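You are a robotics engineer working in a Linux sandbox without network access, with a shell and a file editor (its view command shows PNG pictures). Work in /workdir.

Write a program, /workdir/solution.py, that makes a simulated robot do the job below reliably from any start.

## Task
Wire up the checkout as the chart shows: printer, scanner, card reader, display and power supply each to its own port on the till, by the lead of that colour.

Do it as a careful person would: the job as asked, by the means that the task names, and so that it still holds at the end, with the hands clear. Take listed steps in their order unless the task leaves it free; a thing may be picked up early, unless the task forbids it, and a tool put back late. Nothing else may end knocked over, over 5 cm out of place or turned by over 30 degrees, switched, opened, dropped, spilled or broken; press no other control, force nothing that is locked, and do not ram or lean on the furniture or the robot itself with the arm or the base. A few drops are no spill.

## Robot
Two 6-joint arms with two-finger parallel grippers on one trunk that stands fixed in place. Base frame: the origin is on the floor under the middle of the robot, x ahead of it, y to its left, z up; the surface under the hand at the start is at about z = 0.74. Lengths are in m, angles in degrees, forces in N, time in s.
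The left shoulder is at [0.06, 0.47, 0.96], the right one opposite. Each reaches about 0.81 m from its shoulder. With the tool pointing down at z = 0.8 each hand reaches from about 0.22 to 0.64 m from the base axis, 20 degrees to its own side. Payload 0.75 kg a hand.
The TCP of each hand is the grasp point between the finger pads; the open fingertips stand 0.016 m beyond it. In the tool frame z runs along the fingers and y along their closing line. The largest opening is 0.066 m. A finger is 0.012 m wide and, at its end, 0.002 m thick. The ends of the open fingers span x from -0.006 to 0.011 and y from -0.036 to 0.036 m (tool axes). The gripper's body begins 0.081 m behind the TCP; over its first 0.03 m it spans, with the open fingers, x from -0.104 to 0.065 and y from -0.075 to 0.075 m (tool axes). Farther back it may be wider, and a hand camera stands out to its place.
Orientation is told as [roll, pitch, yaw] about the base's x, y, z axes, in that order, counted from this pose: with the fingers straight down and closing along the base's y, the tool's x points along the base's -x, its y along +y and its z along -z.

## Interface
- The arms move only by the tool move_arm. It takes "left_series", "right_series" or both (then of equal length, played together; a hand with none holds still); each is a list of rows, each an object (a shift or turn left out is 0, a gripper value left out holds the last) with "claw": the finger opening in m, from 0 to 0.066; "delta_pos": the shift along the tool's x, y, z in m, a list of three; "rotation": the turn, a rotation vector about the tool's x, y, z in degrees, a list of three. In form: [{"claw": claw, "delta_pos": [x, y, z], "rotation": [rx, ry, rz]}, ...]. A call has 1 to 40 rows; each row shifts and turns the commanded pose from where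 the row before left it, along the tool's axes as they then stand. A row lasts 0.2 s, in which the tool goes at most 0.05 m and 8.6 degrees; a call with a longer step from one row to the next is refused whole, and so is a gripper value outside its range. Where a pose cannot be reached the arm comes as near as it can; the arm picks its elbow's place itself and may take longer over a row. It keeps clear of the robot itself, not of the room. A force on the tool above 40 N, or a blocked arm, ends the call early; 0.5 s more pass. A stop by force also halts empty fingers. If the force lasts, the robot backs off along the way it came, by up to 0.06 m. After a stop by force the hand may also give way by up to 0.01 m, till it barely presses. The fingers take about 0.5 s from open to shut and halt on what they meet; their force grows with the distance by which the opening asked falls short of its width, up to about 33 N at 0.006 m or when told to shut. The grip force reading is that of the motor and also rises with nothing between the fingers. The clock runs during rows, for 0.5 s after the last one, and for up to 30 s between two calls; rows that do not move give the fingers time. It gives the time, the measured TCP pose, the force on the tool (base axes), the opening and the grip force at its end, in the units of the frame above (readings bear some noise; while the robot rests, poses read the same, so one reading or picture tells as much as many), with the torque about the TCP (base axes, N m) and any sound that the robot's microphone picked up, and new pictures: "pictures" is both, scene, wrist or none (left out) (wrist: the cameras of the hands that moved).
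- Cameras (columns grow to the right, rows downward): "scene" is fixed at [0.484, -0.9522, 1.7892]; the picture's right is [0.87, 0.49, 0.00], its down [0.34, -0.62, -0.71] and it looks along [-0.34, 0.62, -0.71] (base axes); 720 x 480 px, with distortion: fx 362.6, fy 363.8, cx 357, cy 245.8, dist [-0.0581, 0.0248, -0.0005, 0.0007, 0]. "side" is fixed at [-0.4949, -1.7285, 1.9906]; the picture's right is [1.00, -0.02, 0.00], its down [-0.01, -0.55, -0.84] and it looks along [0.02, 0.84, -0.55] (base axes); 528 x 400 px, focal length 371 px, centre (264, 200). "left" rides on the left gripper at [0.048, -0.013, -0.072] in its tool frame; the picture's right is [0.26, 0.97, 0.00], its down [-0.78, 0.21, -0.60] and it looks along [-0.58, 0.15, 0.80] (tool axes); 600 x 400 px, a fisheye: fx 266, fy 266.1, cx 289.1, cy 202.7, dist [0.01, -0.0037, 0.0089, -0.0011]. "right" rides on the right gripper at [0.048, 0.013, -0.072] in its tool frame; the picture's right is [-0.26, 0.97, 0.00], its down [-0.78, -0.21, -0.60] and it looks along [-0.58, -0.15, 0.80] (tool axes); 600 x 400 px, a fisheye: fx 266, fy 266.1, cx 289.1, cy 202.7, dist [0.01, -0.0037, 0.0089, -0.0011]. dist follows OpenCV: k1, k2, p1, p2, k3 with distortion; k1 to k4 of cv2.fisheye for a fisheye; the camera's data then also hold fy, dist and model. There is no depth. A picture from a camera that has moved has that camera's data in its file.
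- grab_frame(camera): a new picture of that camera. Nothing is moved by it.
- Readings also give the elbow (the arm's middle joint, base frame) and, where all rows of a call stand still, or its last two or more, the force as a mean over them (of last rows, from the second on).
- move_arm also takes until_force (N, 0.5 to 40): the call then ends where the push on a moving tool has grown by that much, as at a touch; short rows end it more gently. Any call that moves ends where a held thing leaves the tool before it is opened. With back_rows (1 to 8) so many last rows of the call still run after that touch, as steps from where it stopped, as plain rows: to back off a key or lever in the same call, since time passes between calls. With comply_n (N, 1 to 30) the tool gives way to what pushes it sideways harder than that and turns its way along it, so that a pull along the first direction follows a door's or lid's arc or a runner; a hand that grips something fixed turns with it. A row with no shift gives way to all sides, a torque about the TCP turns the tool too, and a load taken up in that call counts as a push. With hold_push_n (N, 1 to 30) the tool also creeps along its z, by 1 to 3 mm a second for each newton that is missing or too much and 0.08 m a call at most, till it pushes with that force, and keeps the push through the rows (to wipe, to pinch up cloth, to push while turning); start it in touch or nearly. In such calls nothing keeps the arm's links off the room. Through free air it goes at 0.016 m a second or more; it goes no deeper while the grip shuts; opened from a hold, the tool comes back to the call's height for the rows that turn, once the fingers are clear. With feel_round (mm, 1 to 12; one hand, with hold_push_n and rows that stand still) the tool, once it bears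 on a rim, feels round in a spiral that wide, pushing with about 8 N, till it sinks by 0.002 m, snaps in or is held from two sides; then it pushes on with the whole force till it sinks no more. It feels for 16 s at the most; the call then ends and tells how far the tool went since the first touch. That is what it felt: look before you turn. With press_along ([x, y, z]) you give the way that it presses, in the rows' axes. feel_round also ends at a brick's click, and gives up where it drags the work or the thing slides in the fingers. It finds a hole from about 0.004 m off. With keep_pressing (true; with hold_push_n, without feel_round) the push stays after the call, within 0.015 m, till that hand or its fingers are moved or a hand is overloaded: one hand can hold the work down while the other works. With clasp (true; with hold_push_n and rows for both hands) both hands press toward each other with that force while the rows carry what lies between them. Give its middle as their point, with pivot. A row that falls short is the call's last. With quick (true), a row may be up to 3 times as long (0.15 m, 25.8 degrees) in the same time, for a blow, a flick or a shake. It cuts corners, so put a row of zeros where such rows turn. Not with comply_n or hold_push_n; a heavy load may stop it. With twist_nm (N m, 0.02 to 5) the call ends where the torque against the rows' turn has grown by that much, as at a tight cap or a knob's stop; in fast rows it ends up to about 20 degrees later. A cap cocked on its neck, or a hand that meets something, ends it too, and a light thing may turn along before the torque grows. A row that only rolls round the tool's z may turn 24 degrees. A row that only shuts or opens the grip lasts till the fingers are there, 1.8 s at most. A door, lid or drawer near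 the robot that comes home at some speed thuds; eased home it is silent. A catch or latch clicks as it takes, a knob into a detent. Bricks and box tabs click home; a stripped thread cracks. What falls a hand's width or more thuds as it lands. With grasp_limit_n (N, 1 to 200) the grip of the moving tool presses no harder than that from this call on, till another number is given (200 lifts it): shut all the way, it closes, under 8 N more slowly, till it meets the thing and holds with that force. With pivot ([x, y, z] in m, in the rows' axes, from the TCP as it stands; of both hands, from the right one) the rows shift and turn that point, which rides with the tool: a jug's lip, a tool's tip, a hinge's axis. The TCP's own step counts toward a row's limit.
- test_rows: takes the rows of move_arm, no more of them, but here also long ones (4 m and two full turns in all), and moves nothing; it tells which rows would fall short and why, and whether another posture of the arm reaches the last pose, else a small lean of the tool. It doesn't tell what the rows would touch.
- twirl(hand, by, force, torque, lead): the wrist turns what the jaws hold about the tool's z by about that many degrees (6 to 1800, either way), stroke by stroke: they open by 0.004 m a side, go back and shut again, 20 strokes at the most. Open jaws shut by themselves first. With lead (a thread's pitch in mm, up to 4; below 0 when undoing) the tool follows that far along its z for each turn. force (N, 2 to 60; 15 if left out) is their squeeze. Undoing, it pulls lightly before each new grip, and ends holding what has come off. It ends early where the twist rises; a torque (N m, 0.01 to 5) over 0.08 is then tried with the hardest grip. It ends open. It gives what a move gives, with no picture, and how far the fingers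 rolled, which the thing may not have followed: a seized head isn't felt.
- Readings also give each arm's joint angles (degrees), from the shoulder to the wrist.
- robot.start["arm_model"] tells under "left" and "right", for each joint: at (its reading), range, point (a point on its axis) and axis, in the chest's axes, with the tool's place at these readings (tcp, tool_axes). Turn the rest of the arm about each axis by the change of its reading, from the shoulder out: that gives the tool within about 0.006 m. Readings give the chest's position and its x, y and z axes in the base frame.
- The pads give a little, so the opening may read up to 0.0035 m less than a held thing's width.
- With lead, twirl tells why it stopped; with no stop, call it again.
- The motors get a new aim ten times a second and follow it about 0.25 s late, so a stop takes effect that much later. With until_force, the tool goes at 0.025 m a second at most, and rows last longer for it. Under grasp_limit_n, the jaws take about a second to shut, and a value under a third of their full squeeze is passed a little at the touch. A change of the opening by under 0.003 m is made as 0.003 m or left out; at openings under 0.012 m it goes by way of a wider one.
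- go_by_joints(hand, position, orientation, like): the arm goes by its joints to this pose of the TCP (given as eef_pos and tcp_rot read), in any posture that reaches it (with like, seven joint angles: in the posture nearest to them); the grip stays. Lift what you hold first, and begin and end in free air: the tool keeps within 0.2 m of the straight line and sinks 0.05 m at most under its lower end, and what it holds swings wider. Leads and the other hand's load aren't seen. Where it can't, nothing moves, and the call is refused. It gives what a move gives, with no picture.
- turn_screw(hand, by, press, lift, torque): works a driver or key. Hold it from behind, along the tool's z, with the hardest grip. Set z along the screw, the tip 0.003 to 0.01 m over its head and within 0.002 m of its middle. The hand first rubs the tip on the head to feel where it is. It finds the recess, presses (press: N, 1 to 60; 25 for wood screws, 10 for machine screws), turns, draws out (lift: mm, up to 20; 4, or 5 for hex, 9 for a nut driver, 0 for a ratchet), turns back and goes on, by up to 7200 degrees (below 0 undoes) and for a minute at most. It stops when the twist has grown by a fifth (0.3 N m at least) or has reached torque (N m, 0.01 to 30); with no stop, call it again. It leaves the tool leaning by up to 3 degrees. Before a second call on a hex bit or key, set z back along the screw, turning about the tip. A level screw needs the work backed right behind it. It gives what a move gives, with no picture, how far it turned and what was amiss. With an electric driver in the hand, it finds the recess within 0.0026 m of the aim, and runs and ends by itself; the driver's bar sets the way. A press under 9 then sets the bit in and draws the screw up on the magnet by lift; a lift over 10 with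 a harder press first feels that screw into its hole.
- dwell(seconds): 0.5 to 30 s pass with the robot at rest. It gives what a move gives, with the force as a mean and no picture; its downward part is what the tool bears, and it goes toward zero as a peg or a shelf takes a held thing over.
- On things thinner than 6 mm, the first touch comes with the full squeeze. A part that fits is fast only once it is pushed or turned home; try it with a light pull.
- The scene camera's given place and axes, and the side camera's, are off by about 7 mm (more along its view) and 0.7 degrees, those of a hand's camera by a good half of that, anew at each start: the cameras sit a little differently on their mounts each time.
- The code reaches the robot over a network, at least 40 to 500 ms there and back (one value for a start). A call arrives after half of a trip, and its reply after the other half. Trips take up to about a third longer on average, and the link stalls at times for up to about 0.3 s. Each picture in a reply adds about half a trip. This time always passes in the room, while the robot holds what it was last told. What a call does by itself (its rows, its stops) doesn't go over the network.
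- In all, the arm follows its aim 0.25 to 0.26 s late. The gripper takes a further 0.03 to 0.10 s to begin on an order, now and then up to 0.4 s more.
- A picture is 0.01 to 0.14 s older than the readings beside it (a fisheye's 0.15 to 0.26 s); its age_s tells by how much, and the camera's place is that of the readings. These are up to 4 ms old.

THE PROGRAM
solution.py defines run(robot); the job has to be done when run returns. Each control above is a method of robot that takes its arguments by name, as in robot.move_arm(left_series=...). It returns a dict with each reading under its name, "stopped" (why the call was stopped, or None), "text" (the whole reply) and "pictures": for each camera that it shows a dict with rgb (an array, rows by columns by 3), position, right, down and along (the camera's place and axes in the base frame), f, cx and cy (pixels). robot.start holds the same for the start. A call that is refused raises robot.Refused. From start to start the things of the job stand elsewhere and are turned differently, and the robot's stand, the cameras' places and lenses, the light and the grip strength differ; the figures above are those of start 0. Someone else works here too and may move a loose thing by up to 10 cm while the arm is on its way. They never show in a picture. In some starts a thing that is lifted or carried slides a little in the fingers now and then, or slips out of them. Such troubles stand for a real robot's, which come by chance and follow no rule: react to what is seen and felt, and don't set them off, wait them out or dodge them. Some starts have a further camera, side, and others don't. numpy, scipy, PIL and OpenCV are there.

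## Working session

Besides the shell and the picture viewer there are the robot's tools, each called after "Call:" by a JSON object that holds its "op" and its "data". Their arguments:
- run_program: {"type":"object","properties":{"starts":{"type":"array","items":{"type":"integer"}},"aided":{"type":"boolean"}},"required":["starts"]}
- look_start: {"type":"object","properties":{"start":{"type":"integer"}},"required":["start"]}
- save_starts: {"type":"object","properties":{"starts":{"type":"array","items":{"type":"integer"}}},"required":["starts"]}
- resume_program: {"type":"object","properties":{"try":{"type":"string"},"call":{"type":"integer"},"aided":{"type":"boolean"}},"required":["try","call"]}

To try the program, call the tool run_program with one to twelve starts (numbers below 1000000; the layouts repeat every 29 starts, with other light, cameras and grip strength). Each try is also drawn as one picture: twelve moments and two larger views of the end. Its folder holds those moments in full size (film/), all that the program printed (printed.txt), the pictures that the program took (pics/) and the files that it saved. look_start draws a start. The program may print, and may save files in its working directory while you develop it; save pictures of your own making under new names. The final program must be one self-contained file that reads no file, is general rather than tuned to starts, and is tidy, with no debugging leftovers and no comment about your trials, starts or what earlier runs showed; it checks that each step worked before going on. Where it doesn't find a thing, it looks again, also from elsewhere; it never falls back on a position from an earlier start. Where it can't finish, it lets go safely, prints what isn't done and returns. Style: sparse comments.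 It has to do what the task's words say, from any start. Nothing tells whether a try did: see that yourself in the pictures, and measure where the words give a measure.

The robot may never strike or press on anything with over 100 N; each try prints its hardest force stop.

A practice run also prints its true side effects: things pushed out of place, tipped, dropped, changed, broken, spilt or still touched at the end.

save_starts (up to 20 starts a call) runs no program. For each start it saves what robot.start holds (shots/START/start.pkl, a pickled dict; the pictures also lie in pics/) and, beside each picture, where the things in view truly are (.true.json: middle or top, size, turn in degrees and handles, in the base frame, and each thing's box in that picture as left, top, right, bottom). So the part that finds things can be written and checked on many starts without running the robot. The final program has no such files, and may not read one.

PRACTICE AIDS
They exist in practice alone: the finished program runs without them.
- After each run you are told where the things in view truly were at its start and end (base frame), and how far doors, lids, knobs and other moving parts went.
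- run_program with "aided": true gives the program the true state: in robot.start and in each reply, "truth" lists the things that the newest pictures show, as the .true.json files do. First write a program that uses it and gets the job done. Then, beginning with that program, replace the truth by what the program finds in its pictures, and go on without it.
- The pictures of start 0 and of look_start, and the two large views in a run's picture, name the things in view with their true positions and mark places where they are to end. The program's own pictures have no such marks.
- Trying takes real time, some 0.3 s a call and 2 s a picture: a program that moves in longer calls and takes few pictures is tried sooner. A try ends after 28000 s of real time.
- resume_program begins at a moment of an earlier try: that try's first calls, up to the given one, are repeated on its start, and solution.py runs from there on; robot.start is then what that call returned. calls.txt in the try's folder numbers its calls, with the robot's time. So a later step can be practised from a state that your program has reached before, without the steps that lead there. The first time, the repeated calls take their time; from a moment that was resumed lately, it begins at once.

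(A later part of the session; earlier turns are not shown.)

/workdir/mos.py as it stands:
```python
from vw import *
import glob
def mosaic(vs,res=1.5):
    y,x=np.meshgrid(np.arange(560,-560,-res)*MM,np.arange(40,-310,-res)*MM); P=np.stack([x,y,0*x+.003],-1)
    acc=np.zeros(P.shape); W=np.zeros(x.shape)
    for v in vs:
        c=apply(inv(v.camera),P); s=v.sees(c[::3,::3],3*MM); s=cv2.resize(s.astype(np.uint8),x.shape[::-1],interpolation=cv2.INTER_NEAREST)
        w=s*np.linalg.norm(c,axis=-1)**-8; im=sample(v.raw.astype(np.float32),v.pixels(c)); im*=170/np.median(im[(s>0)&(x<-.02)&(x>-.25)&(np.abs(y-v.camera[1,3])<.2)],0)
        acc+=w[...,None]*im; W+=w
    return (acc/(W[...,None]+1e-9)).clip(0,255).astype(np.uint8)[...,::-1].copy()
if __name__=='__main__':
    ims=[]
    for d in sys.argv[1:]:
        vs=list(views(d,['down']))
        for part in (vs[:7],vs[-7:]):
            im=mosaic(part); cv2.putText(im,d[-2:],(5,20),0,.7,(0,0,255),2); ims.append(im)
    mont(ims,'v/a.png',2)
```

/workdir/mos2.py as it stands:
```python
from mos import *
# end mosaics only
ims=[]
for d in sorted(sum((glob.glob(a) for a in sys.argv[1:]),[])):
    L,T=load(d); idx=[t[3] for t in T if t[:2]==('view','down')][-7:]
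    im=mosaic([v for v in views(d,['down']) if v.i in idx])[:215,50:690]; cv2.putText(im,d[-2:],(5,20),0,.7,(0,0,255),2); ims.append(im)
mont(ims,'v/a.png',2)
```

View /workdir/v/a.png

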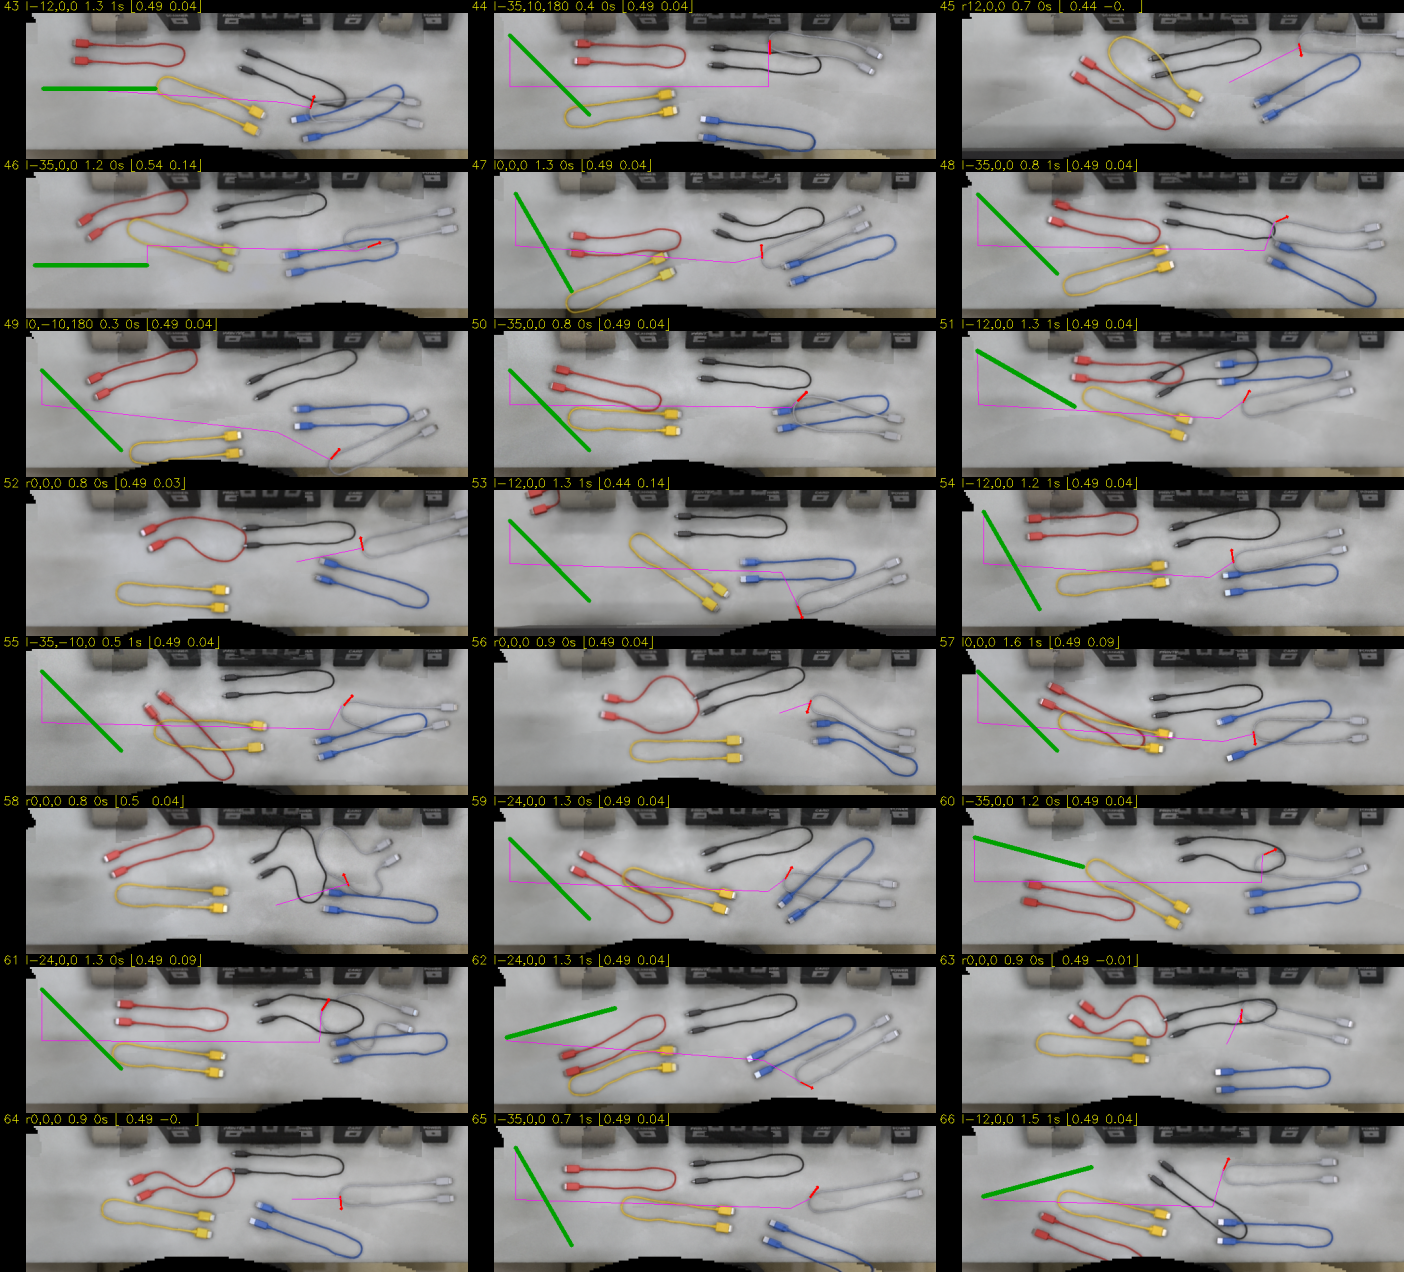

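Call:
{"op": "run_program", "data": {"starts": [67,68,69,70,71,73,74,79,85,87,90,92], "aided": true}}

```text
start 67: the program ran to its end; ended at 279 s after 153 calls; force stops 0; side effects: none; picture: runs/017_start67/film.png
truly, at the start (base frame, m): grey lead middle [0.443, -0.196, 0.742]; grey plug middle [0.396, -0.324, 0.745], turned 168.0 degrees; grey plug middle [0.435, -0.332, 0.745], turned 168.0 degrees; red lead middle [0.304, 0.325, 0.742]; red plug middle [0.319, 0.461, 0.745], turned -15.0 degrees; red plug middle [0.357, 0.45, 0.745], turned -15.0 degrees; blue lead middle [0.289, -0.129, 0.743]; blue plug middle [0.256, 0.005, 0.746], turned 6.0 degrees; blue plug middle [0.296, 0.009, 0.746], turned 6.0 degrees; yellow lead middle [0.373, 0.239, 0.742]; yellow plug middle [0.298, 0.125, 0.745], turned 155.0 degrees; yellow plug middle [0.334, 0.108, 0.745], turned 155.0 degrees; black lead middle [0.453, 0.037, 0.742]; black plug middle [0.422, 0.168, 0.746], turned 10.0 degrees; black plug middle [0.461, 0.175, 0.746], turned 10.0 degrees
truly, at the end (base frame, m): grey lead middle [0.433, 0.457, 0.743]; grey plug middle [0.462, 0.577, 0.745], turned -4.0 degrees; grey plug middle [0.438, 0.602, 0.745], turned -8.0 degrees; red lead middle [0.304, 0.325, 0.742]; red plug middle [0.319, 0.461, 0.745], turned -15.0 degrees; red plug middle [0.357, 0.45, 0.745], turned -15.0 degrees; blue lead middle [0.289, -0.129, 0.743]; blue plug middle [0.256, 0.005, 0.746], turned 6.0 degrees; blue plug middle [0.296, 0.009, 0.746], turned 6.0 degrees; yellow lead middle [0.373, 0.239, 0.742]; black lead middle [0.453, 0.037, 0.742]; black plug middle [0.422, 0.168, 0.746], turned 10.0 degrees; black plug middle [0.461, 0.175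, 0.746], turned 10.0 degrees
seated 0

start 68: the program ran to its end; ended at 300 s after 125 calls; force stops 0; side effects: none; picture: runs/017_start68/film.png
truly, at the start (base frame, m): grey lead middle [0.352, -0.106, 0.742]; grey plug middle [0.376, -0.24, 0.745], turned -161.0 degrees; grey plug middle [0.414, -0.227, 0.745], turned -161.0 degrees; red lead middle [0.4, 0.276, 0.742]; red plug middle [0.381, 0.411, 0.745], turned 0.0 degrees; red plug middle [0.421, 0.411, 0.745], turned 0.0 degrees; blue lead middle [0.372, -0.253, 0.743]; blue plug middle [0.309, -0.13, 0.746], turned 19.0 degrees; blue plug middle [0.346, -0.117, 0.746], turned 19.0 degrees; yellow lead middle [0.333, 0.29, 0.742]; yellow plug middle [0.333, 0.154, 0.745], turned -172.0 degrees; yellow plug middle [0.373, 0.159, 0.745], turned -172.0 degrees; black lead middle [0.392, -0.081, 0.742]; black plug middle [0.341, 0.048, 0.746], turned 1.0 degrees; black plug middle [0.381, 0.049, 0.746], turned 1.0 degrees
truly, at the end (base frame, m): grey lead middle [0.327, 0.45, 0.743]; grey plug middle [0.448, 0.519, 0.745], turned -49.0 degrees; grey plug middle [0.409, 0.557, 0.745], turned -50.0 degrees; red lead middle [0.4, 0.276, 0.742]; red plug middle [0.381, 0.411, 0.745], turned 0.0 degrees; red plug middle [0.421, 0.411, 0.745], turned 0.0 degrees; blue lead middle [0.372, -0.253, 0.743]; blue plug middle [0.309, -0.13, 0.746], turned 19.0 degrees; blue plug middle [0.347, -0.116, 0.746], turned 19.0 degrees; yellow lead middle [0.333, 0.29, 0.742]; yellow plug middle [0.333, 0.154, 0.745], turned -172.0 degrees; yellow plug middle [0.373, 0.159, 0.745], turned -172.0 degrees; black lead middle [0.393, -0.081, 0.742]; black plug middle [0.342, 0.049,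 0.746], turned 3.0 degrees; black plug middle [0.381, 0.049, 0.746], turned 1.0 degrees
seated 0

start 69: the program ran to its end; ended at 264 s after 146 calls; force stops 0; side effects: none; picture: runs/017_start69/film.png
truly, at the start (base frame, m): grey lead middle [0.431, -0.161, 0.743]; grey plug middle [0.4, -0.294, 0.745], turned 175.0 degrees; grey plug middle [0.439, -0.296, 0.745], turned 174.0 degrees; red lead middle [0.373, 0.186, 0.743]; red plug middle [0.389, 0.339, 0.745], turned -13.0 degrees; red plug middle [0.443, 0.281, 0.745], turned -4.0 degrees; blue lead middle [0.33, -0.219, 0.743]; blue plug middle [0.276, -0.091, 0.746], turned 14.0 degrees; blue plug middle [0.315, -0.081, 0.746], turned 14.0 degrees; yellow lead middle [0.352, 0.16, 0.744]; yellow plug middle [0.287, 0.036, 0.746], turned 168.0 degrees; yellow plug middle [0.34, 0.025, 0.746], turned 158.0 degrees; black lead middle [0.424, -0.034, 0.743]; black plug middle [0.411, 0.11, 0.746], turned 0.0 degrees; black plug middle [0.432, 0.09, 0.746], turned 13.0 degrees
truly, at the end (base frame, m): grey lead middle [0.369, 0.39, 0.742]; grey plug middle [0.477, 0.469, 0.745], turned -46.0 degrees; grey plug middle [0.461, 0.492, 0.745], turned -46.0 degrees; red lead middle [0.373, 0.186, 0.743]; red plug middle [0.389, 0.339, 0.745], turned -13.0 degrees; red plug middle [0.443, 0.281, 0.745], turned -4.0 degrees; blue lead middle [0.33, -0.219, 0.743]; blue plug middle [0.276, -0.091, 0.746], turned 14.0 degrees; blue plug middle [0.315, -0.081, 0.746], turned 14.0 degrees; yellow lead middle [0.352, 0.16, 0.744]; yellow plug middle [0.287, 0.036, 0.746], turned 168.0 degrees; yellow plug middle [0.34, 0.025, 0.746], turned 158.0 degrees; black lead middle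 [0.399, -0.033, 0.755]; black plug middle [0.405, 0.099, 0.746], turned -37.0 degrees; black plug middle [0.422, 0.101, 0.746], turned 11.0 degrees
seated 0

start 70: the program ran to its end; ended at 296 s after 152 calls; force stops 0; side effects: none; picture: runs/017_start70/film.png
truly, at the start (base frame, m): grey lead middle [0.405, -0.297, 0.745]; grey plug middle [0.364, -0.42, 0.745], turned 177.0 degrees; grey plug middle [0.42, -0.442, 0.746], turned 177.0 degrees; red lead middle [0.394, 0.249, 0.742]; red plug middle [0.332, 0.37, 0.745], turned 19.0 degrees; red plug middle [0.369, 0.383, 0.745], turned 19.0 degrees; blue lead middle [0.365, -0.28, 0.744]; blue plug middle [0.277, -0.172, 0.746], turned 28.0 degrees; blue plug middle [0.312, -0.152, 0.746], turned 30.0 degrees; yellow lead middle [0.22, 0.209, 0.742]; yellow plug middle [0.215, 0.072, 0.745], turned -174.0 degrees; yellow plug middle [0.255, 0.077, 0.745], turned -174.0 degrees; black lead middle [0.347, -0.103, 0.742]; black plug middle [0.328, 0.035, 0.746], turned -15.0 degrees; black plug middle [0.367, 0.025, 0.746], turned -15.0 degrees; wiring chart middle [0.7, 0.03, 0.873], turned -91.0 degrees
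truly, at the end (base frame, m): grey lead middle [0.246, 0.336, 0.744]; grey plug middle [0.32, 0.447, 0.745], turned -18.0 degrees; grey plug middle [0.277, 0.473, 0.745], turned -22.0 degrees; red lead middle [0.394, 0.249, 0.742]; red plug middle [0.332, 0.37, 0.745], turned 19.0 degrees; red plug middle [0.369, 0.383, 0.745], turned 19.0 degrees; blue lead middle [0.351, -0.117, 0.755]; blue plug middle [0.212, -0.129, 0.747], turned 50.0 degrees; blue plug middle [0.22, -0.079, 0.747], turned -158.0 degrees; yellow lead middle [0.22, 0.209, 0.742]; yellow plug middle [0.215, 0.072, 0.745], turned -174.0 degrees; yellow plug middle [0.255, 0.077, 0.745], turned -174.0 degrees; black lead middle [0.346, -0.1, 0.742]; black plug middle [0.328, 0.037, 0.746], turned -19.0 degrees; black plug middle [0.367, 0.025, 0.746], turned -17.0 degrees
seated 0

start 71: the program ran to its end; ended at 275 s after 160 calls; force stops 0; side effects: none; picture: runs/017_start71/film.png
truly, at the start (base frame, m): grey lead middle [0.427, -0.081, 0.742]; grey plug middle [0.399, -0.194, 0.745], turned 149.0 degrees; grey plug middle [0.433, -0.215, 0.745], turned 149.0 degrees; red lead middle [0.284, 0.372, 0.742]; red plug middle [0.324, 0.503, 0.745], turned -26.0 degrees; red plug middle [0.36, 0.485, 0.745], turned -26.0 degrees; blue lead middle [0.288, -0.152, 0.743]; blue plug middle [0.307, -0.015, 0.746], turned -16.0 degrees; blue plug middle [0.345, -0.026, 0.746], turned -16.0 degrees; yellow lead middle [0.333, 0.279, 0.742]; yellow plug middle [0.277, 0.154, 0.745], turned 164.0 degrees; yellow plug middle [0.315, 0.143, 0.745], turned 164.0 degrees; black lead middle [0.466, 0.075, 0.742]; black plug middle [0.422, 0.198, 0.746], turned 23.0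 degrees; black plug middle [0.458, 0.214, 0.746], turned 23.0 degrees
truly, at the end (base frame, m): grey lead middle [0.405, 0.464, 0.745]; grey plug middle [0.475, 0.567, 0.745], turned -45.0 degrees; grey plug middle [0.414, 0.598, 0.746], turned -43.0 degrees; red lead middle [0.284, 0.372, 0.742]; red plug middle [0.324, 0.503, 0.745], turned -26.0 degrees; red plug middle [0.36, 0.485, 0.745], turned -26.0 degrees; blue lead middle [0.288, -0.152, 0.743]; blue plug middle [0.307, -0.015, 0.746], turned -16.0 degrees; blue plug middle [0.344, -0.024, 0.746], turned -16.0 degrees; yellow lead middle [0.333, 0.279, 0.742]; yellow plug middle [0.277, 0.154, 0.745], turned 164.0 degrees; yellow plug middle [0.315, 0.143, 0.745], turned 164.0 degrees; black lead middle [0.45, 0.008, 0.749]; black plug middle [0.479, 0.0, 0.78], turned -90.0 degrees; black plug middle [0.454, 0.193, 0.746], turned 6.0 degrees
seated 1

start 73: the program ran to its end; ended at 270 s after 125 calls; force stops 0; side effects: none; picture: runs/017_start73/film.png
truly, at the start (base frame, m): grey lead middle [0.459, -0.137, 0.744]; grey plug middle [0.408, -0.256, 0.745], turned 152.0 degrees; grey plug middle [0.443, -0.275, 0.745], turned 152.0 degrees; red lead middle [0.438, 0.262, 0.742]; red plug middle [0.422, 0.398, 0.745], turned -2.0 degrees; red plug middle [0.462, 0.397, 0.745], turned -2.0 degrees; blue lead middle [0.25, -0.036, 0.743]; blue plug middle [0.248, 0.102, 0.746], turned -7.0 degrees; blue plug middle [0.288, 0.097, 0.746], turned -7.0 degrees; yellow lead middle [0.307, 0.337, 0.742]; yellow plug middle [0.307, 0.2, 0.745], turned -171.0 degrees; yellow plug middle [0.347, 0.206, 0.745], turned -171.0 degrees; black lead middle [0.423, -0.052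, 0.743]; black plug middle [0.413, 0.084, 0.746], turned -4.0 degrees; black plug middle [0.453, 0.081, 0.746], turned -4.0 degrees
truly, at the end (base frame, m): grey lead middle [0.384, 0.446, 0.744]; grey plug middle [0.494, 0.51, 0.745], turned -66.0 degrees; grey plug middle [0.487, 0.541, 0.745], turned -62.0 degrees; red lead middle [0.438, 0.262, 0.742]; red plug middle [0.422, 0.398, 0.745], turned -2.0 degrees; red plug middle [0.462, 0.397, 0.745], turned -2.0 degrees; blue lead middle [0.25, -0.036, 0.743]; blue plug middle [0.288, 0.097, 0.746], turned -7.0 degrees; yellow lead middle [0.306, 0.337, 0.742]; yellow plug middle [0.307, 0.2, 0.745], turned -171.0 degrees; yellow plug middle [0.347, 0.206, 0.745], turned -171.0 degrees; black lead middle [0.422, -0.052, 0.743]; black plug middle [0.413, 0.084, 0.746], turned -5.0 degrees; black plug middle [0.453, 0.081, 0.746], turned -4.0 degrees
seated 0

start 74: the program ran to its end; ended at 311 s after 158 calls; force stops 0; side effects: none; picture: runs/017_start74/film.png
truly, at the start (base frame, m): grey lead middle [0.415, -0.33, 0.742]; grey plug middle [0.391, -0.465, 0.745], turned 179.0 degrees; grey plug middle [0.431, -0.466, 0.745], turned 179.0 degrees; red lead middle [0.281, 0.152, 0.742]; red plug middle [0.334, 0.277, 0.745], turned -31.0 degrees; red plug middle [0.369, 0.257, 0.745], turned -31.0 degrees; blue lead middle [0.329, -0.274, 0.743]; blue plug middle [0.247, -0.162, 0.746], turned 28.0 degrees; blue plug middle [0.283, -0.143, 0.746], turned 28.0 degrees; yellow lead middle [0.357, 0.13, 0.745]; yellow plug middle [0.261, 0.034, 0.745], turned 152.0 degrees; yellow plug middle [0.296, 0.016, 0.745], turned 152.0 degrees; black lead middle [0.39, -0.039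, 0.743]; black plug middle [0.343, 0.09, 0.746], turned 12.0 degrees; black plug middle [0.382, 0.098, 0.746], turned 12.0 degrees; wiring chart middle [0.71, -0.066, 0.873], turned -93.0 degrees
truly, at the end (base frame, m): grey lead middle [0.359, -0.158, 0.743]; grey plug middle [0.403, -0.278, 0.745], turned -147.0 degrees; grey plug middle [0.426, -0.282, 0.745], turned -156.0 degrees; red lead middle [0.281, 0.152, 0.742]; red plug middle [0.334, 0.277, 0.745], turned -31.0 degrees; red plug middle [0.369, 0.257, 0.745], turned -31.0 degrees; blue lead middle [0.306, -0.195, 0.743]; blue plug middle [0.206, -0.117, 0.746], turned 30.0 degrees; blue plug middle [0.22, -0.075, 0.746], turned 43.0 degrees; yellow lead middle [0.357, 0.13, 0.745]; yellow plug middle [0.261, 0.034, 0.745], turned 152.0 degrees; yellow plug middle [0.296, 0.016, 0.745], turned 152.0 degrees; black lead middle [0.39, -0.039, 0.743]; black plug middle [0.343, 0.09, 0.746], turned 12.0 degrees; black plug middle [0.382, 0.098, 0.746], turned 12.0 degrees
seated 0

start 79: the program ran to its end; ended at 261 s after 141 calls; force stops 0; side effects: none; picture: runs/017_start79/film.png
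truly, at the start (base frame, m): grey lead middle [0.338, -0.185, 0.746]; grey plug middle [0.293, -0.312, 0.745], turned 169.0 degrees; grey plug middle [0.332, -0.32, 0.745], turned 169.0 degrees; red lead middle [0.393, 0.316, 0.742]; red plug middle [0.404, 0.452, 0.745], turned -13.0 degrees; red plug middle [0.443, 0.443, 0.745], turned -13.0 degrees; blue lead middle [0.353, -0.205, 0.743]; blue plug middle [0.311, -0.074, 0.746], turned 10.0 degrees; blue plug middle [0.35, -0.067, 0.746], turned 10.0 degrees; yellow lead middle [0.33, 0.328, 0.742]; yellow plug middle [0.304, 0.194, 0.745], turned 178.0 degrees; yellow plug middle [0.344, 0.192, 0.745], turned 178.0 degrees; black lead middle [0.432, -0.027, 0.743]; black plug middle [0.424, 0.109, 0.746], turned -5.0 degrees; black plug middle [0.464, 0.105, 0.746], turned -5.0 degrees; wiring chart middle [0.76, 0.125, 0.873], turned -91.0 degrees
truly, at the end (base frame, m): grey lead middle [0.321, 0.433, 0.744]; grey plug middle [0.413, 0.527, 0.745], turned -41.0 degrees; grey plug middle [0.38, 0.561, 0.745], turned -32.0 degrees; red lead middle [0.393, 0.316, 0.742]; red plug middle [0.404, 0.452, 0.745], turned -13.0 degrees; red plug middle [0.443, 0.443, 0.745], turned -13.0 degrees; blue lead middle [0.356, -0.204, 0.743]; blue plug middle [0.311, -0.071, 0.746], turned 14.0 degrees; blue plug middle [0.35, -0.067, 0.746], turned 10.0 degrees; yellow lead middle [0.342, 0.326, 0.742]; yellow plug middle [0.304, 0.194, 0.745], turned 177.0 degrees; yellow plug middle [0.344, 0.192, 0.745], turned 178.0 degrees; black lead middle [0.432, -0.027, 0.743]; black plug middle [0.424, 0.109, 0.746], turned -5.0 degrees; black plug middle [0.464, 0.105, 0.746], turned -5.0 degrees
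seated 0

start 85: the program ran to its end; ended at 311 s after 146 calls; force stops 0; side effects: none; picture: runs/017_start85/film.png
truly, at the start (base frame, m): grey lead middle [0.371, -0.224, 0.742]; grey plug middle [0.303, -0.345, 0.745], turned 177.0 degrees; grey plug middle [0.343, -0.347, 0.745], turned 177.0 degrees; red lead middle [0.403, 0.211, 0.742]; red plug middle [0.38, 0.335, 0.745], turned -10.0 degrees; red plug middle [0.419, 0.328, 0.745], turned -10.0 degrees; blue lead middle [0.302, -0.282, 0.743]; blue plug middle [0.323, -0.159, 0.746], turned 5.0 degrees; blue plug middle [0.363, -0.156, 0.746], turned 5.0 degrees; yellow lead middle [0.302, 0.185, 0.742]; yellow plug middle [0.284, 0.049, 0.745], turned -179.0 degrees; yellow plug middle [0.324, 0.05, 0.745], turned -179.0 degrees; black lead middle [0.453, -0.016, 0.742]; black plug middle [0.393, 0.104, 0.746], turned 25.0 degrees; black plug middle [0.43, 0.12, 0.746], turned 25.0 degrees
truly, at the end (base frame, m): grey lead middle [0.385, 0.435, 0.743]; grey plug middle [0.483, 0.519, 0.745], turned -13.0 degrees; grey plug middle [0.454, 0.551, 0.745], turned -25.0 degrees; red lead middle [0.403, 0.211, 0.742]; red plug middle [0.38, 0.335, 0.745], turned -10.0 degrees; red plug middle [0.419, 0.328, 0.745], turned -10.0 degrees; blue lead middle [0.3, -0.281, 0.743]; blue plug middle [0.323, -0.159, 0.746], turned 4.0 degrees; blue plug middle [0.363, -0.155, 0.746], turned 1.0 degrees; yellow lead middle [0.302, 0.185, 0.742]; yellow plug middle [0.284, 0.049, 0.745], turned -179.0 degrees; yellow plug middle [0.324, 0.05, 0.745], turned -179.0 degrees; black lead middle [0.453, -0.016, 0.742]; black plug middle [0.393, 0.104, 0.746], turned 25.0 degrees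; black plug middle [0.43, 0.12, 0.746], turned 25.0 degrees
seated 0

start 87: the program ran to its end; ended at 320 s after 165 calls; force stops 0; side effects: none; picture: runs/017_start87/film.png
truly, at the start (base frame, m): grey lead middle [0.41, -0.145, 0.742]; grey plug middle [0.412, -0.242, 0.745], turned -151.0 degrees; grey plug middle [0.447, -0.222, 0.745], turned -151.0 degrees; red lead middle [0.45, 0.267, 0.742]; red plug middle [0.387, 0.386, 0.745], turned 25.0 degrees; red plug middle [0.424, 0.402, 0.745], turned 25.0 degrees; blue lead middle [0.303, -0.246, 0.743]; blue plug middle [0.3, -0.107, 0.746], turned -7.0 degrees; blue plug middle [0.34, -0.112, 0.746], turned -7.0 degrees; yellow lead middle [0.331, 0.292, 0.742]; yellow plug middle [0.304, 0.159, 0.745], turned 177.0 degrees; yellow plug middle [0.344, 0.157, 0.745], turned 177.0 degrees; black lead middle [0.407, -0.036, 0.743]; black plug middle [0.384, 0.045, 0.746], turned 28.0 degrees; black plug middle [0.419, 0.064, 0.746], turned 28.0 degrees
truly, at the end (base frame, m): grey lead middle [0.367, 0.43, 0.746]; grey plug middle [0.469, 0.507, 0.745], turned -47.0 degrees; grey plug middle [0.383, 0.521, 0.745], turned -7.0 degrees; red lead middle [0.45, 0.267, 0.742]; red plug middle [0.387, 0.386, 0.745], turned 25.0 degrees; red plug middle [0.424, 0.402, 0.745], turned 25.0 degrees; blue lead middle [0.303, -0.244, 0.743]; blue plug middle [0.3, -0.107, 0.746], turned -7.0 degrees; blue plug middle [0.339, -0.109, 0.746], turned -8.0 degrees; yellow lead middle [0.331, 0.292, 0.742]; yellow plug middle [0.304, 0.159, 0.745], turned 177.0 degrees; yellow plug middle [0.344, 0.157, 0.745], turned 177.0 degrees; black lead middle [0.403, -0.035, 0.743];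 black plug middle [0.384, 0.046, 0.746], turned 28.0 degrees; black plug middle [0.419, 0.064, 0.746], turned 28.0 degrees
seated 0

start 90: the program ran to its end; ended at 283 s after 162 calls; force stops 0; side effects: none; picture: runs/017_start90/film.png
truly, at the start (base frame, m): grey lead middle [0.416, -0.115, 0.742]; grey plug middle [0.395, -0.221, 0.745], turned 164.0 degrees; grey plug middle [0.433, -0.232, 0.745], turned 164.0 degrees; red lead middle [0.419, 0.286, 0.742]; red plug middle [0.408, 0.422, 0.745], turned -4.0 degrees; red plug middle [0.448, 0.42, 0.745], turned -4.0 degrees; blue lead middle [0.357, -0.218, 0.743]; blue plug middle [0.323, -0.086, 0.746], turned 12.0 degrees; blue plug middle [0.362, -0.078, 0.747], turned 12.0 degrees; yellow lead middle [0.327, 0.349, 0.742]; yellow plug middle [0.291, 0.217, 0.745], turned 173.0 degrees; yellow plug middle [0.331, 0.213, 0.745], turned 173.0 degrees; black lead middle [0.429, -0.031, 0.744]; black plug middle [0.413, 0.093, 0.746], turned 14.0 degrees; black plug middle [0.452, 0.103, 0.746], turned 14.0 degrees
truly, at the end (base frame, m): grey lead middle [0.373, 0.487, 0.745]; grey plug middle [0.465, 0.551, 0.745], turned -63.0 degrees; grey plug middle [0.437, 0.593, 0.745], turned -48.0 degrees; red lead middle [0.419, 0.286, 0.742]; red plug middle [0.408, 0.422, 0.745], turned -4.0 degrees; red plug middle [0.448, 0.42, 0.745], turned -4.0 degrees; blue lead middle [0.359, -0.212, 0.743]; blue plug middle [0.323, -0.086, 0.746], turned 11.0 degrees; blue plug middle [0.37, -0.066, 0.746], turned 5.0 degrees; yellow lead middle [0.327, 0.349, 0.742]; yellow plug middle [0.291, 0.217, 0.745], turned 173.0 degrees; yellow plug middle [0.331, 0.213, 0.745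], turned 173.0 degrees; black lead middle [0.315, 0.008, 0.752]; black plug middle [0.398, 0.082, 0.746], turned -57.0 degrees; black plug middle [0.48, 0.0, 0.78], turned -89.0 degrees
seated 1

start 92: the program ran to its end; ended at 299 s after 169 calls; force stops 0; side effects: none; picture: runs/017_start92/film.png
truly, at the start (base frame, m): grey lead middle [0.417, -0.197, 0.742]; grey plug middle [0.366, -0.324, 0.745], turned 167.0 degrees; grey plug middle [0.405, -0.333, 0.745], turned 167.0 degrees; red lead middle [0.416, 0.158, 0.742]; red plug middle [0.409, 0.284, 0.745], turned -36.0 degrees; red plug middle [0.441, 0.26, 0.745], turned -36.0 degrees; blue lead middle [0.279, -0.195, 0.743]; blue plug middle [0.254, -0.059, 0.746], turned 2.0 degrees; blue plug middle [0.294, -0.057, 0.746], turned 2.0 degrees; yellow lead middle [0.354, 0.275, 0.742]; yellow plug middle [0.324, 0.142, 0.745], turned 176.0 degrees; yellow plug middle [0.364, 0.139, 0.745], turned 176.0 degrees; black lead middle [0.429, -0.074, 0.744]; black plug middle [0.382, 0.05, 0.746], turned 21.0 degrees; black plug middle [0.42, 0.064, 0.746], turned 21.0 degrees
truly, at the end (base frame, m): grey lead middle [0.392, 0.384, 0.745]; grey plug middle [0.498, 0.465, 0.745], turned -44.0 degrees; grey plug middle [0.485, 0.485, 0.745], turned -43.0 degrees; red lead middle [0.416, 0.158, 0.742]; red plug middle [0.409, 0.284, 0.745], turned -36.0 degrees; red plug middle [0.441, 0.26, 0.745], turned -36.0 degrees; blue lead middle [0.279, -0.195, 0.743]; blue plug middle [0.254, -0.059, 0.746], turned 2.0 degrees; blue plug middle [0.294, -0.057, 0.746], turned 2.0 degrees; yellow lead middle [0.354, 0.275, 0.742]; yellow plug middle [0.324, 0.142, 0.745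], turned 176.0 degrees; yellow plug middle [0.364, 0.139, 0.745], turned 176.0 degrees; black lead middle [0.356, -0.161, 0.751]; black plug middle [0.366, -0.029, 0.746], turned -9.0 degrees; black plug middle [0.479, -0.1, 0.78], turned -90.0 degrees
seated 1
```

```bash
cd /workdir; python tr.py vg runs/017* 2>&1 | cut -c1-260; sed -i 's/np.arange(560,-560,-res)/np.arange(600,-520,-res)/' mos.py; sed -i 's/\[:215,50:690\]/[:215,15:695]/' mos2.py;  python mos2.py 'runs/017*'
```

```text
===== runs/017_start67 [495.1  88.3 736.8] [] 
#56 tug0 r12,0 0.8 (-31,-183,170)->[-102.1 -147.1]170 g[-1.4 -0.5 -3.1] 
#88 haul0 l-24,0 1.3 (-82,-153,-42)->[-95. 280.]123 g[-1.6 -0.6 -2.5] o-2.2 
===== runs/017_start68 [496.3  35.3 736.9] [] 
#58 haul0 l0,0 1.6 (-182,-50,-141)->[-235.  340.]-27 g[ 1.3 -1.  -2.7] 
===== runs/017_start69 [502.3 -10.3 735.9] [] 
#58 haul0 l-35,-10 1.0 (-52,-48,-11)->[-215.  340.]130 g[-2.3 -0.4 -1.5] o-2.2 
#103 rel6 l-12,0 -0.7 (-72,128,80)->[-120.    60.9]90 >l0,2 -0.8 (-73,128,80) g[ -1.9  -2.7 -11.5]C o-11.6 grip 
===== runs/017_start70 [444.3  -8.  738.7] [] 
#60 tug0 r12,0 0.7 (-23,-185,176)->[-41.7 -31.5]176 g[ 0.4 -0.1 -3.2] 
#88 haul0 l-24,0 1.0 (-23,-30,-21)->[-215.  260.]152 g[-1.1 -2.4 -1.9] o-2.0 
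===== runs/017_start71 [489.1  91.5 737.5] [] 
#56 haul0 l0,0 1.4 (-80,-77,-176)->[-95. 280.]-12 g[ 0.2 -0.5 -2. ] o-2.3 
#97 6 l-20,0 0.5 (-79,122,114) >l-20,0 0.4 (-80,122,115) g[-1.   0.2  0.4]C OK 
===== runs/017_start73 [494.1  43.2 737.1] [] 
#58 haul0 l-35,10,T 0.7 (-22,-75,173)->[-195.  340.]139 g[-3.7 -0.  -1.1] o-2.7 
===== runs/017_start74 [442.4  -3.3 738.2] [] 
#60 tug0 r-35,0 0.5 (-20,-216,-16)->[-118.3  -53.8]-16 g[-1.1  0.2 -2.4] o-1.9 
#86 haul0 l-12,0 1.1 (-133,-59,-122)->[-195.  340.]-13 g[-1.   1.2 -4.5] o-4.4 grip 
#106 haul0 l-12,0 1.0 (-131,-60,-121)->[-195.  220.]18 moved 
===== runs/017_start79 [492.1  40.5 737.2] [] 
#74 haul0 l-24,0 0.7 (-115,-144,-59)->[-235.  340.]93 g[-1.7 -0.6 -1.3] 
===== runs/017_start85 [494.2  39.3 737.9] [] 
#59 tug0 r0,0 0.9 (-79,-171,161)->[-108.1  -98. ]161 g[-0.2  0.3 -3. ] o-2.0 
#83 haul0 l-24,0 1.4 (-95,-102,-34)->[-195.  340.]113 g[-2.4 -0.2 -1.7] o-2.2 
===== runs/017_start87 [497.9  35.9 737.3] [] 
#58 haul0 l-35,-10 0.5 (-20,-122,-27)->[-215.  340.]125 g[-4.5 -0.6 -2.3] o-4.4 grip 
#78 tug0 r0,0,T 0.6 (-116,-152,-122)->[-195.4  -24.4]58 g[-0.5 -1.3 -2.4] o-2.2 
#102 haul0 l0,0 1.7 (-142,-11,-169)->[-195.  340.]-41 g[-0.3 -0.5 -2.6] o-2.6 
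===== runs/017_start90 [492.2  85.6 736.5] [] 
#56 haul0 l-24,0 1.4 (-67,-117,-12)->[-195.  340.]127 g[-0.7 -0.5 -2.9] o-2.2 
#98 6 l-20,0 0.6 (-48,28,83) >l-20,0 0.6 (-49,28,83) g[-0.4  1.3  0.8] OK 
===== runs/017_start92 [493.6  -8.1 736.2] [] 
#58 haul0 l-35,-10 0.3 (-53,-87,-13)->[-195.  340.]135 g[-2.7 -0.8 -1.2] o-2.1 
#97 6 r-25,-9 0.7 (-80,88,99) >r-25,-9 0.7 (-81,90,99) g[-2.8  0.3  0.1] OK 
```

View /workdir/v/a.png

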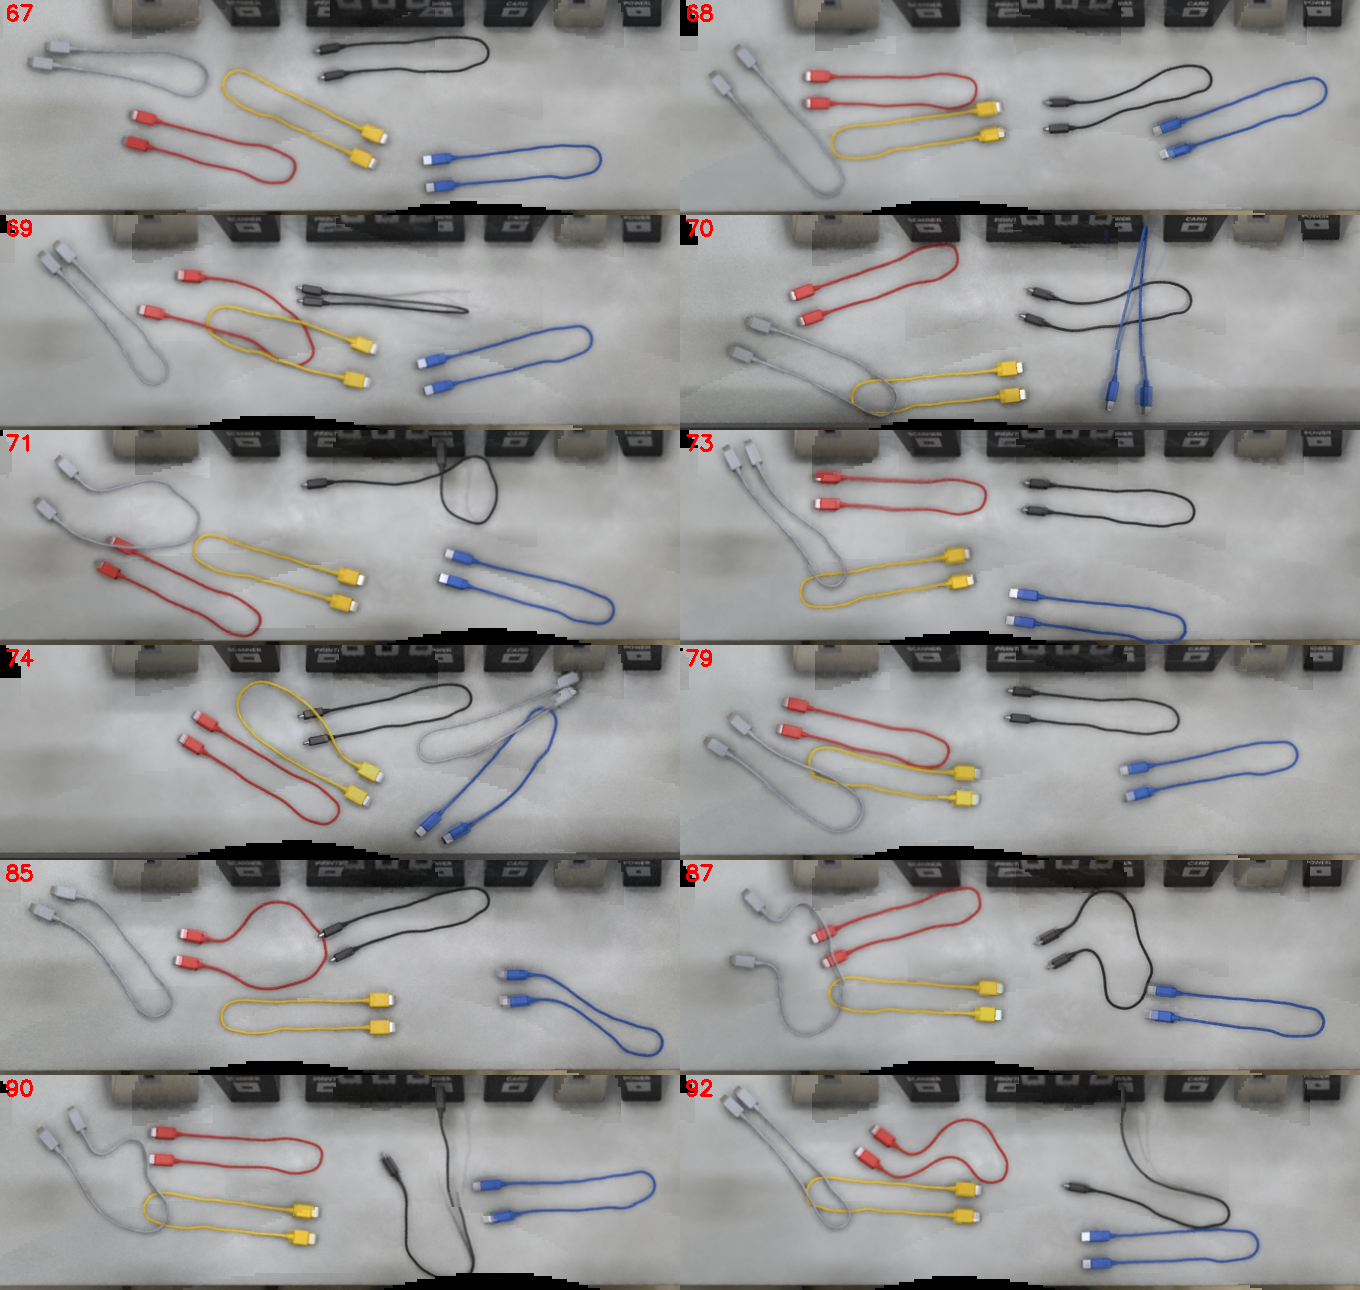

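```bash
cd /workdir && cp -r src src_v5 && ls && cat build.sh x5.py rec.py && wc -l src/*.py
```

```text
__pycache__
aid.py
an11.py
an13.py
an13b.py
an13c.py
an9.py
arm1.py
arm2.py
arm3.py
arm4.py
arm5.py
ba.py
ba2.py
ba3.pkl
ba3.py
ba_views.pkl
base.py
bias.py
build.sh
bx.py
c1.py
cal_finger.py
cal_mask.py
close.pkl
close2.pkl
core.py
e1.py
e2.py
ev.pkl
ev.py
ev2.py
ev3.py
evv.py
g1.py
g10.py
g11.py
g12.py
g13.py
g14.py
g2.py
g3.py
g4.py
g5.py
g6.py
g7.py
g8.py
g9.py
geo.py
h1.py
h2.py
h3.py
h4.py
h5.py
h6.py
h7.py
h8.py
hand2.pkl
hv.py
hv2.py
i1.py
i2.py
i3.py
i4.py
k1.py
k2.py
k3.py
kin.py
lag1.py
lag2.py
lag3.py
lay.py
lay2.py
lay3.py
lk.py
m1.py
m2.pkl
m2.py
m3.py
m4.py
m5.py
m6.py
m7.py
mont.py
mos.py
mos2.py
mos3.py
mounts.pkl
pics
pk.py
pl1.py
pl2.py
pl3.py
plate.pkl
plot.py
poses.pkl
rc.py
rec.py
rl.py
row.py
rowS.npy
runs
s1.py
s2.py
s3.py
sba.py
sba2.py
scenes.pkl
shots
solution.py
src
src_v1
src_v2
src_v3
src_v4
src_v5
st.py
start0
t1.py
te.py
te2.py
te3.py
tp.py
tr.py
ts.py
tune.py
tx.py
v
vis.py
vw.py
x1.py
x2.py
x3.py
x4.py
x5.py
x6.py
xlib.py
#!/bin/bash
cd /workdir; cat src/[a-z]_*.py "$@" > solution.py; cat src/[a-z]_*.py > core.py; echo "TRACE=[]" >> core.py; python -m py_compile solution.py

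LIMIT = 200


import pickle as _pk
TRACE = []
LOG = []
class Rec:
    def __init__(s,r): s.r=r; s.start=r.start; s.Refused=r.Refused; s.log=LOG; LOG.append(('start',{},r.start))
    def __getattr__(s,n):
        def f(**k):
            o=getattr(s.r,n)(**k); s.log.append((n,k,o)); return o
        return f
def note(tag, view, *more):
    view.truth = LOG[-1][2].get('truth', [])
    TRACE.append(('view', tag, view.arm.name, len(LOG) - 1, view.camera, view.opening, *more)); return view
def step(tag, arm, *more):
    TRACE.append(('step', tag, len(LOG) - 1, arm.force, *more))
_run=run
def run(robot):
    r=Rec(robot)
    try: _run(r)
    finally:
        _pk.dump(r.log,open('log.pkl','wb')); _pk.dump(globals().get('TRACE'),open('trace.pkl','wb'))
  154 src/a_geom.py
  124 src/b_view.py
  126 src/c_row.py
  200 src/c_zplug.py
  250 src/d_arm.py
  218 src/d_find.py
  288 src/e_plan.py
  501 src/f_job.py
 1861 total
```

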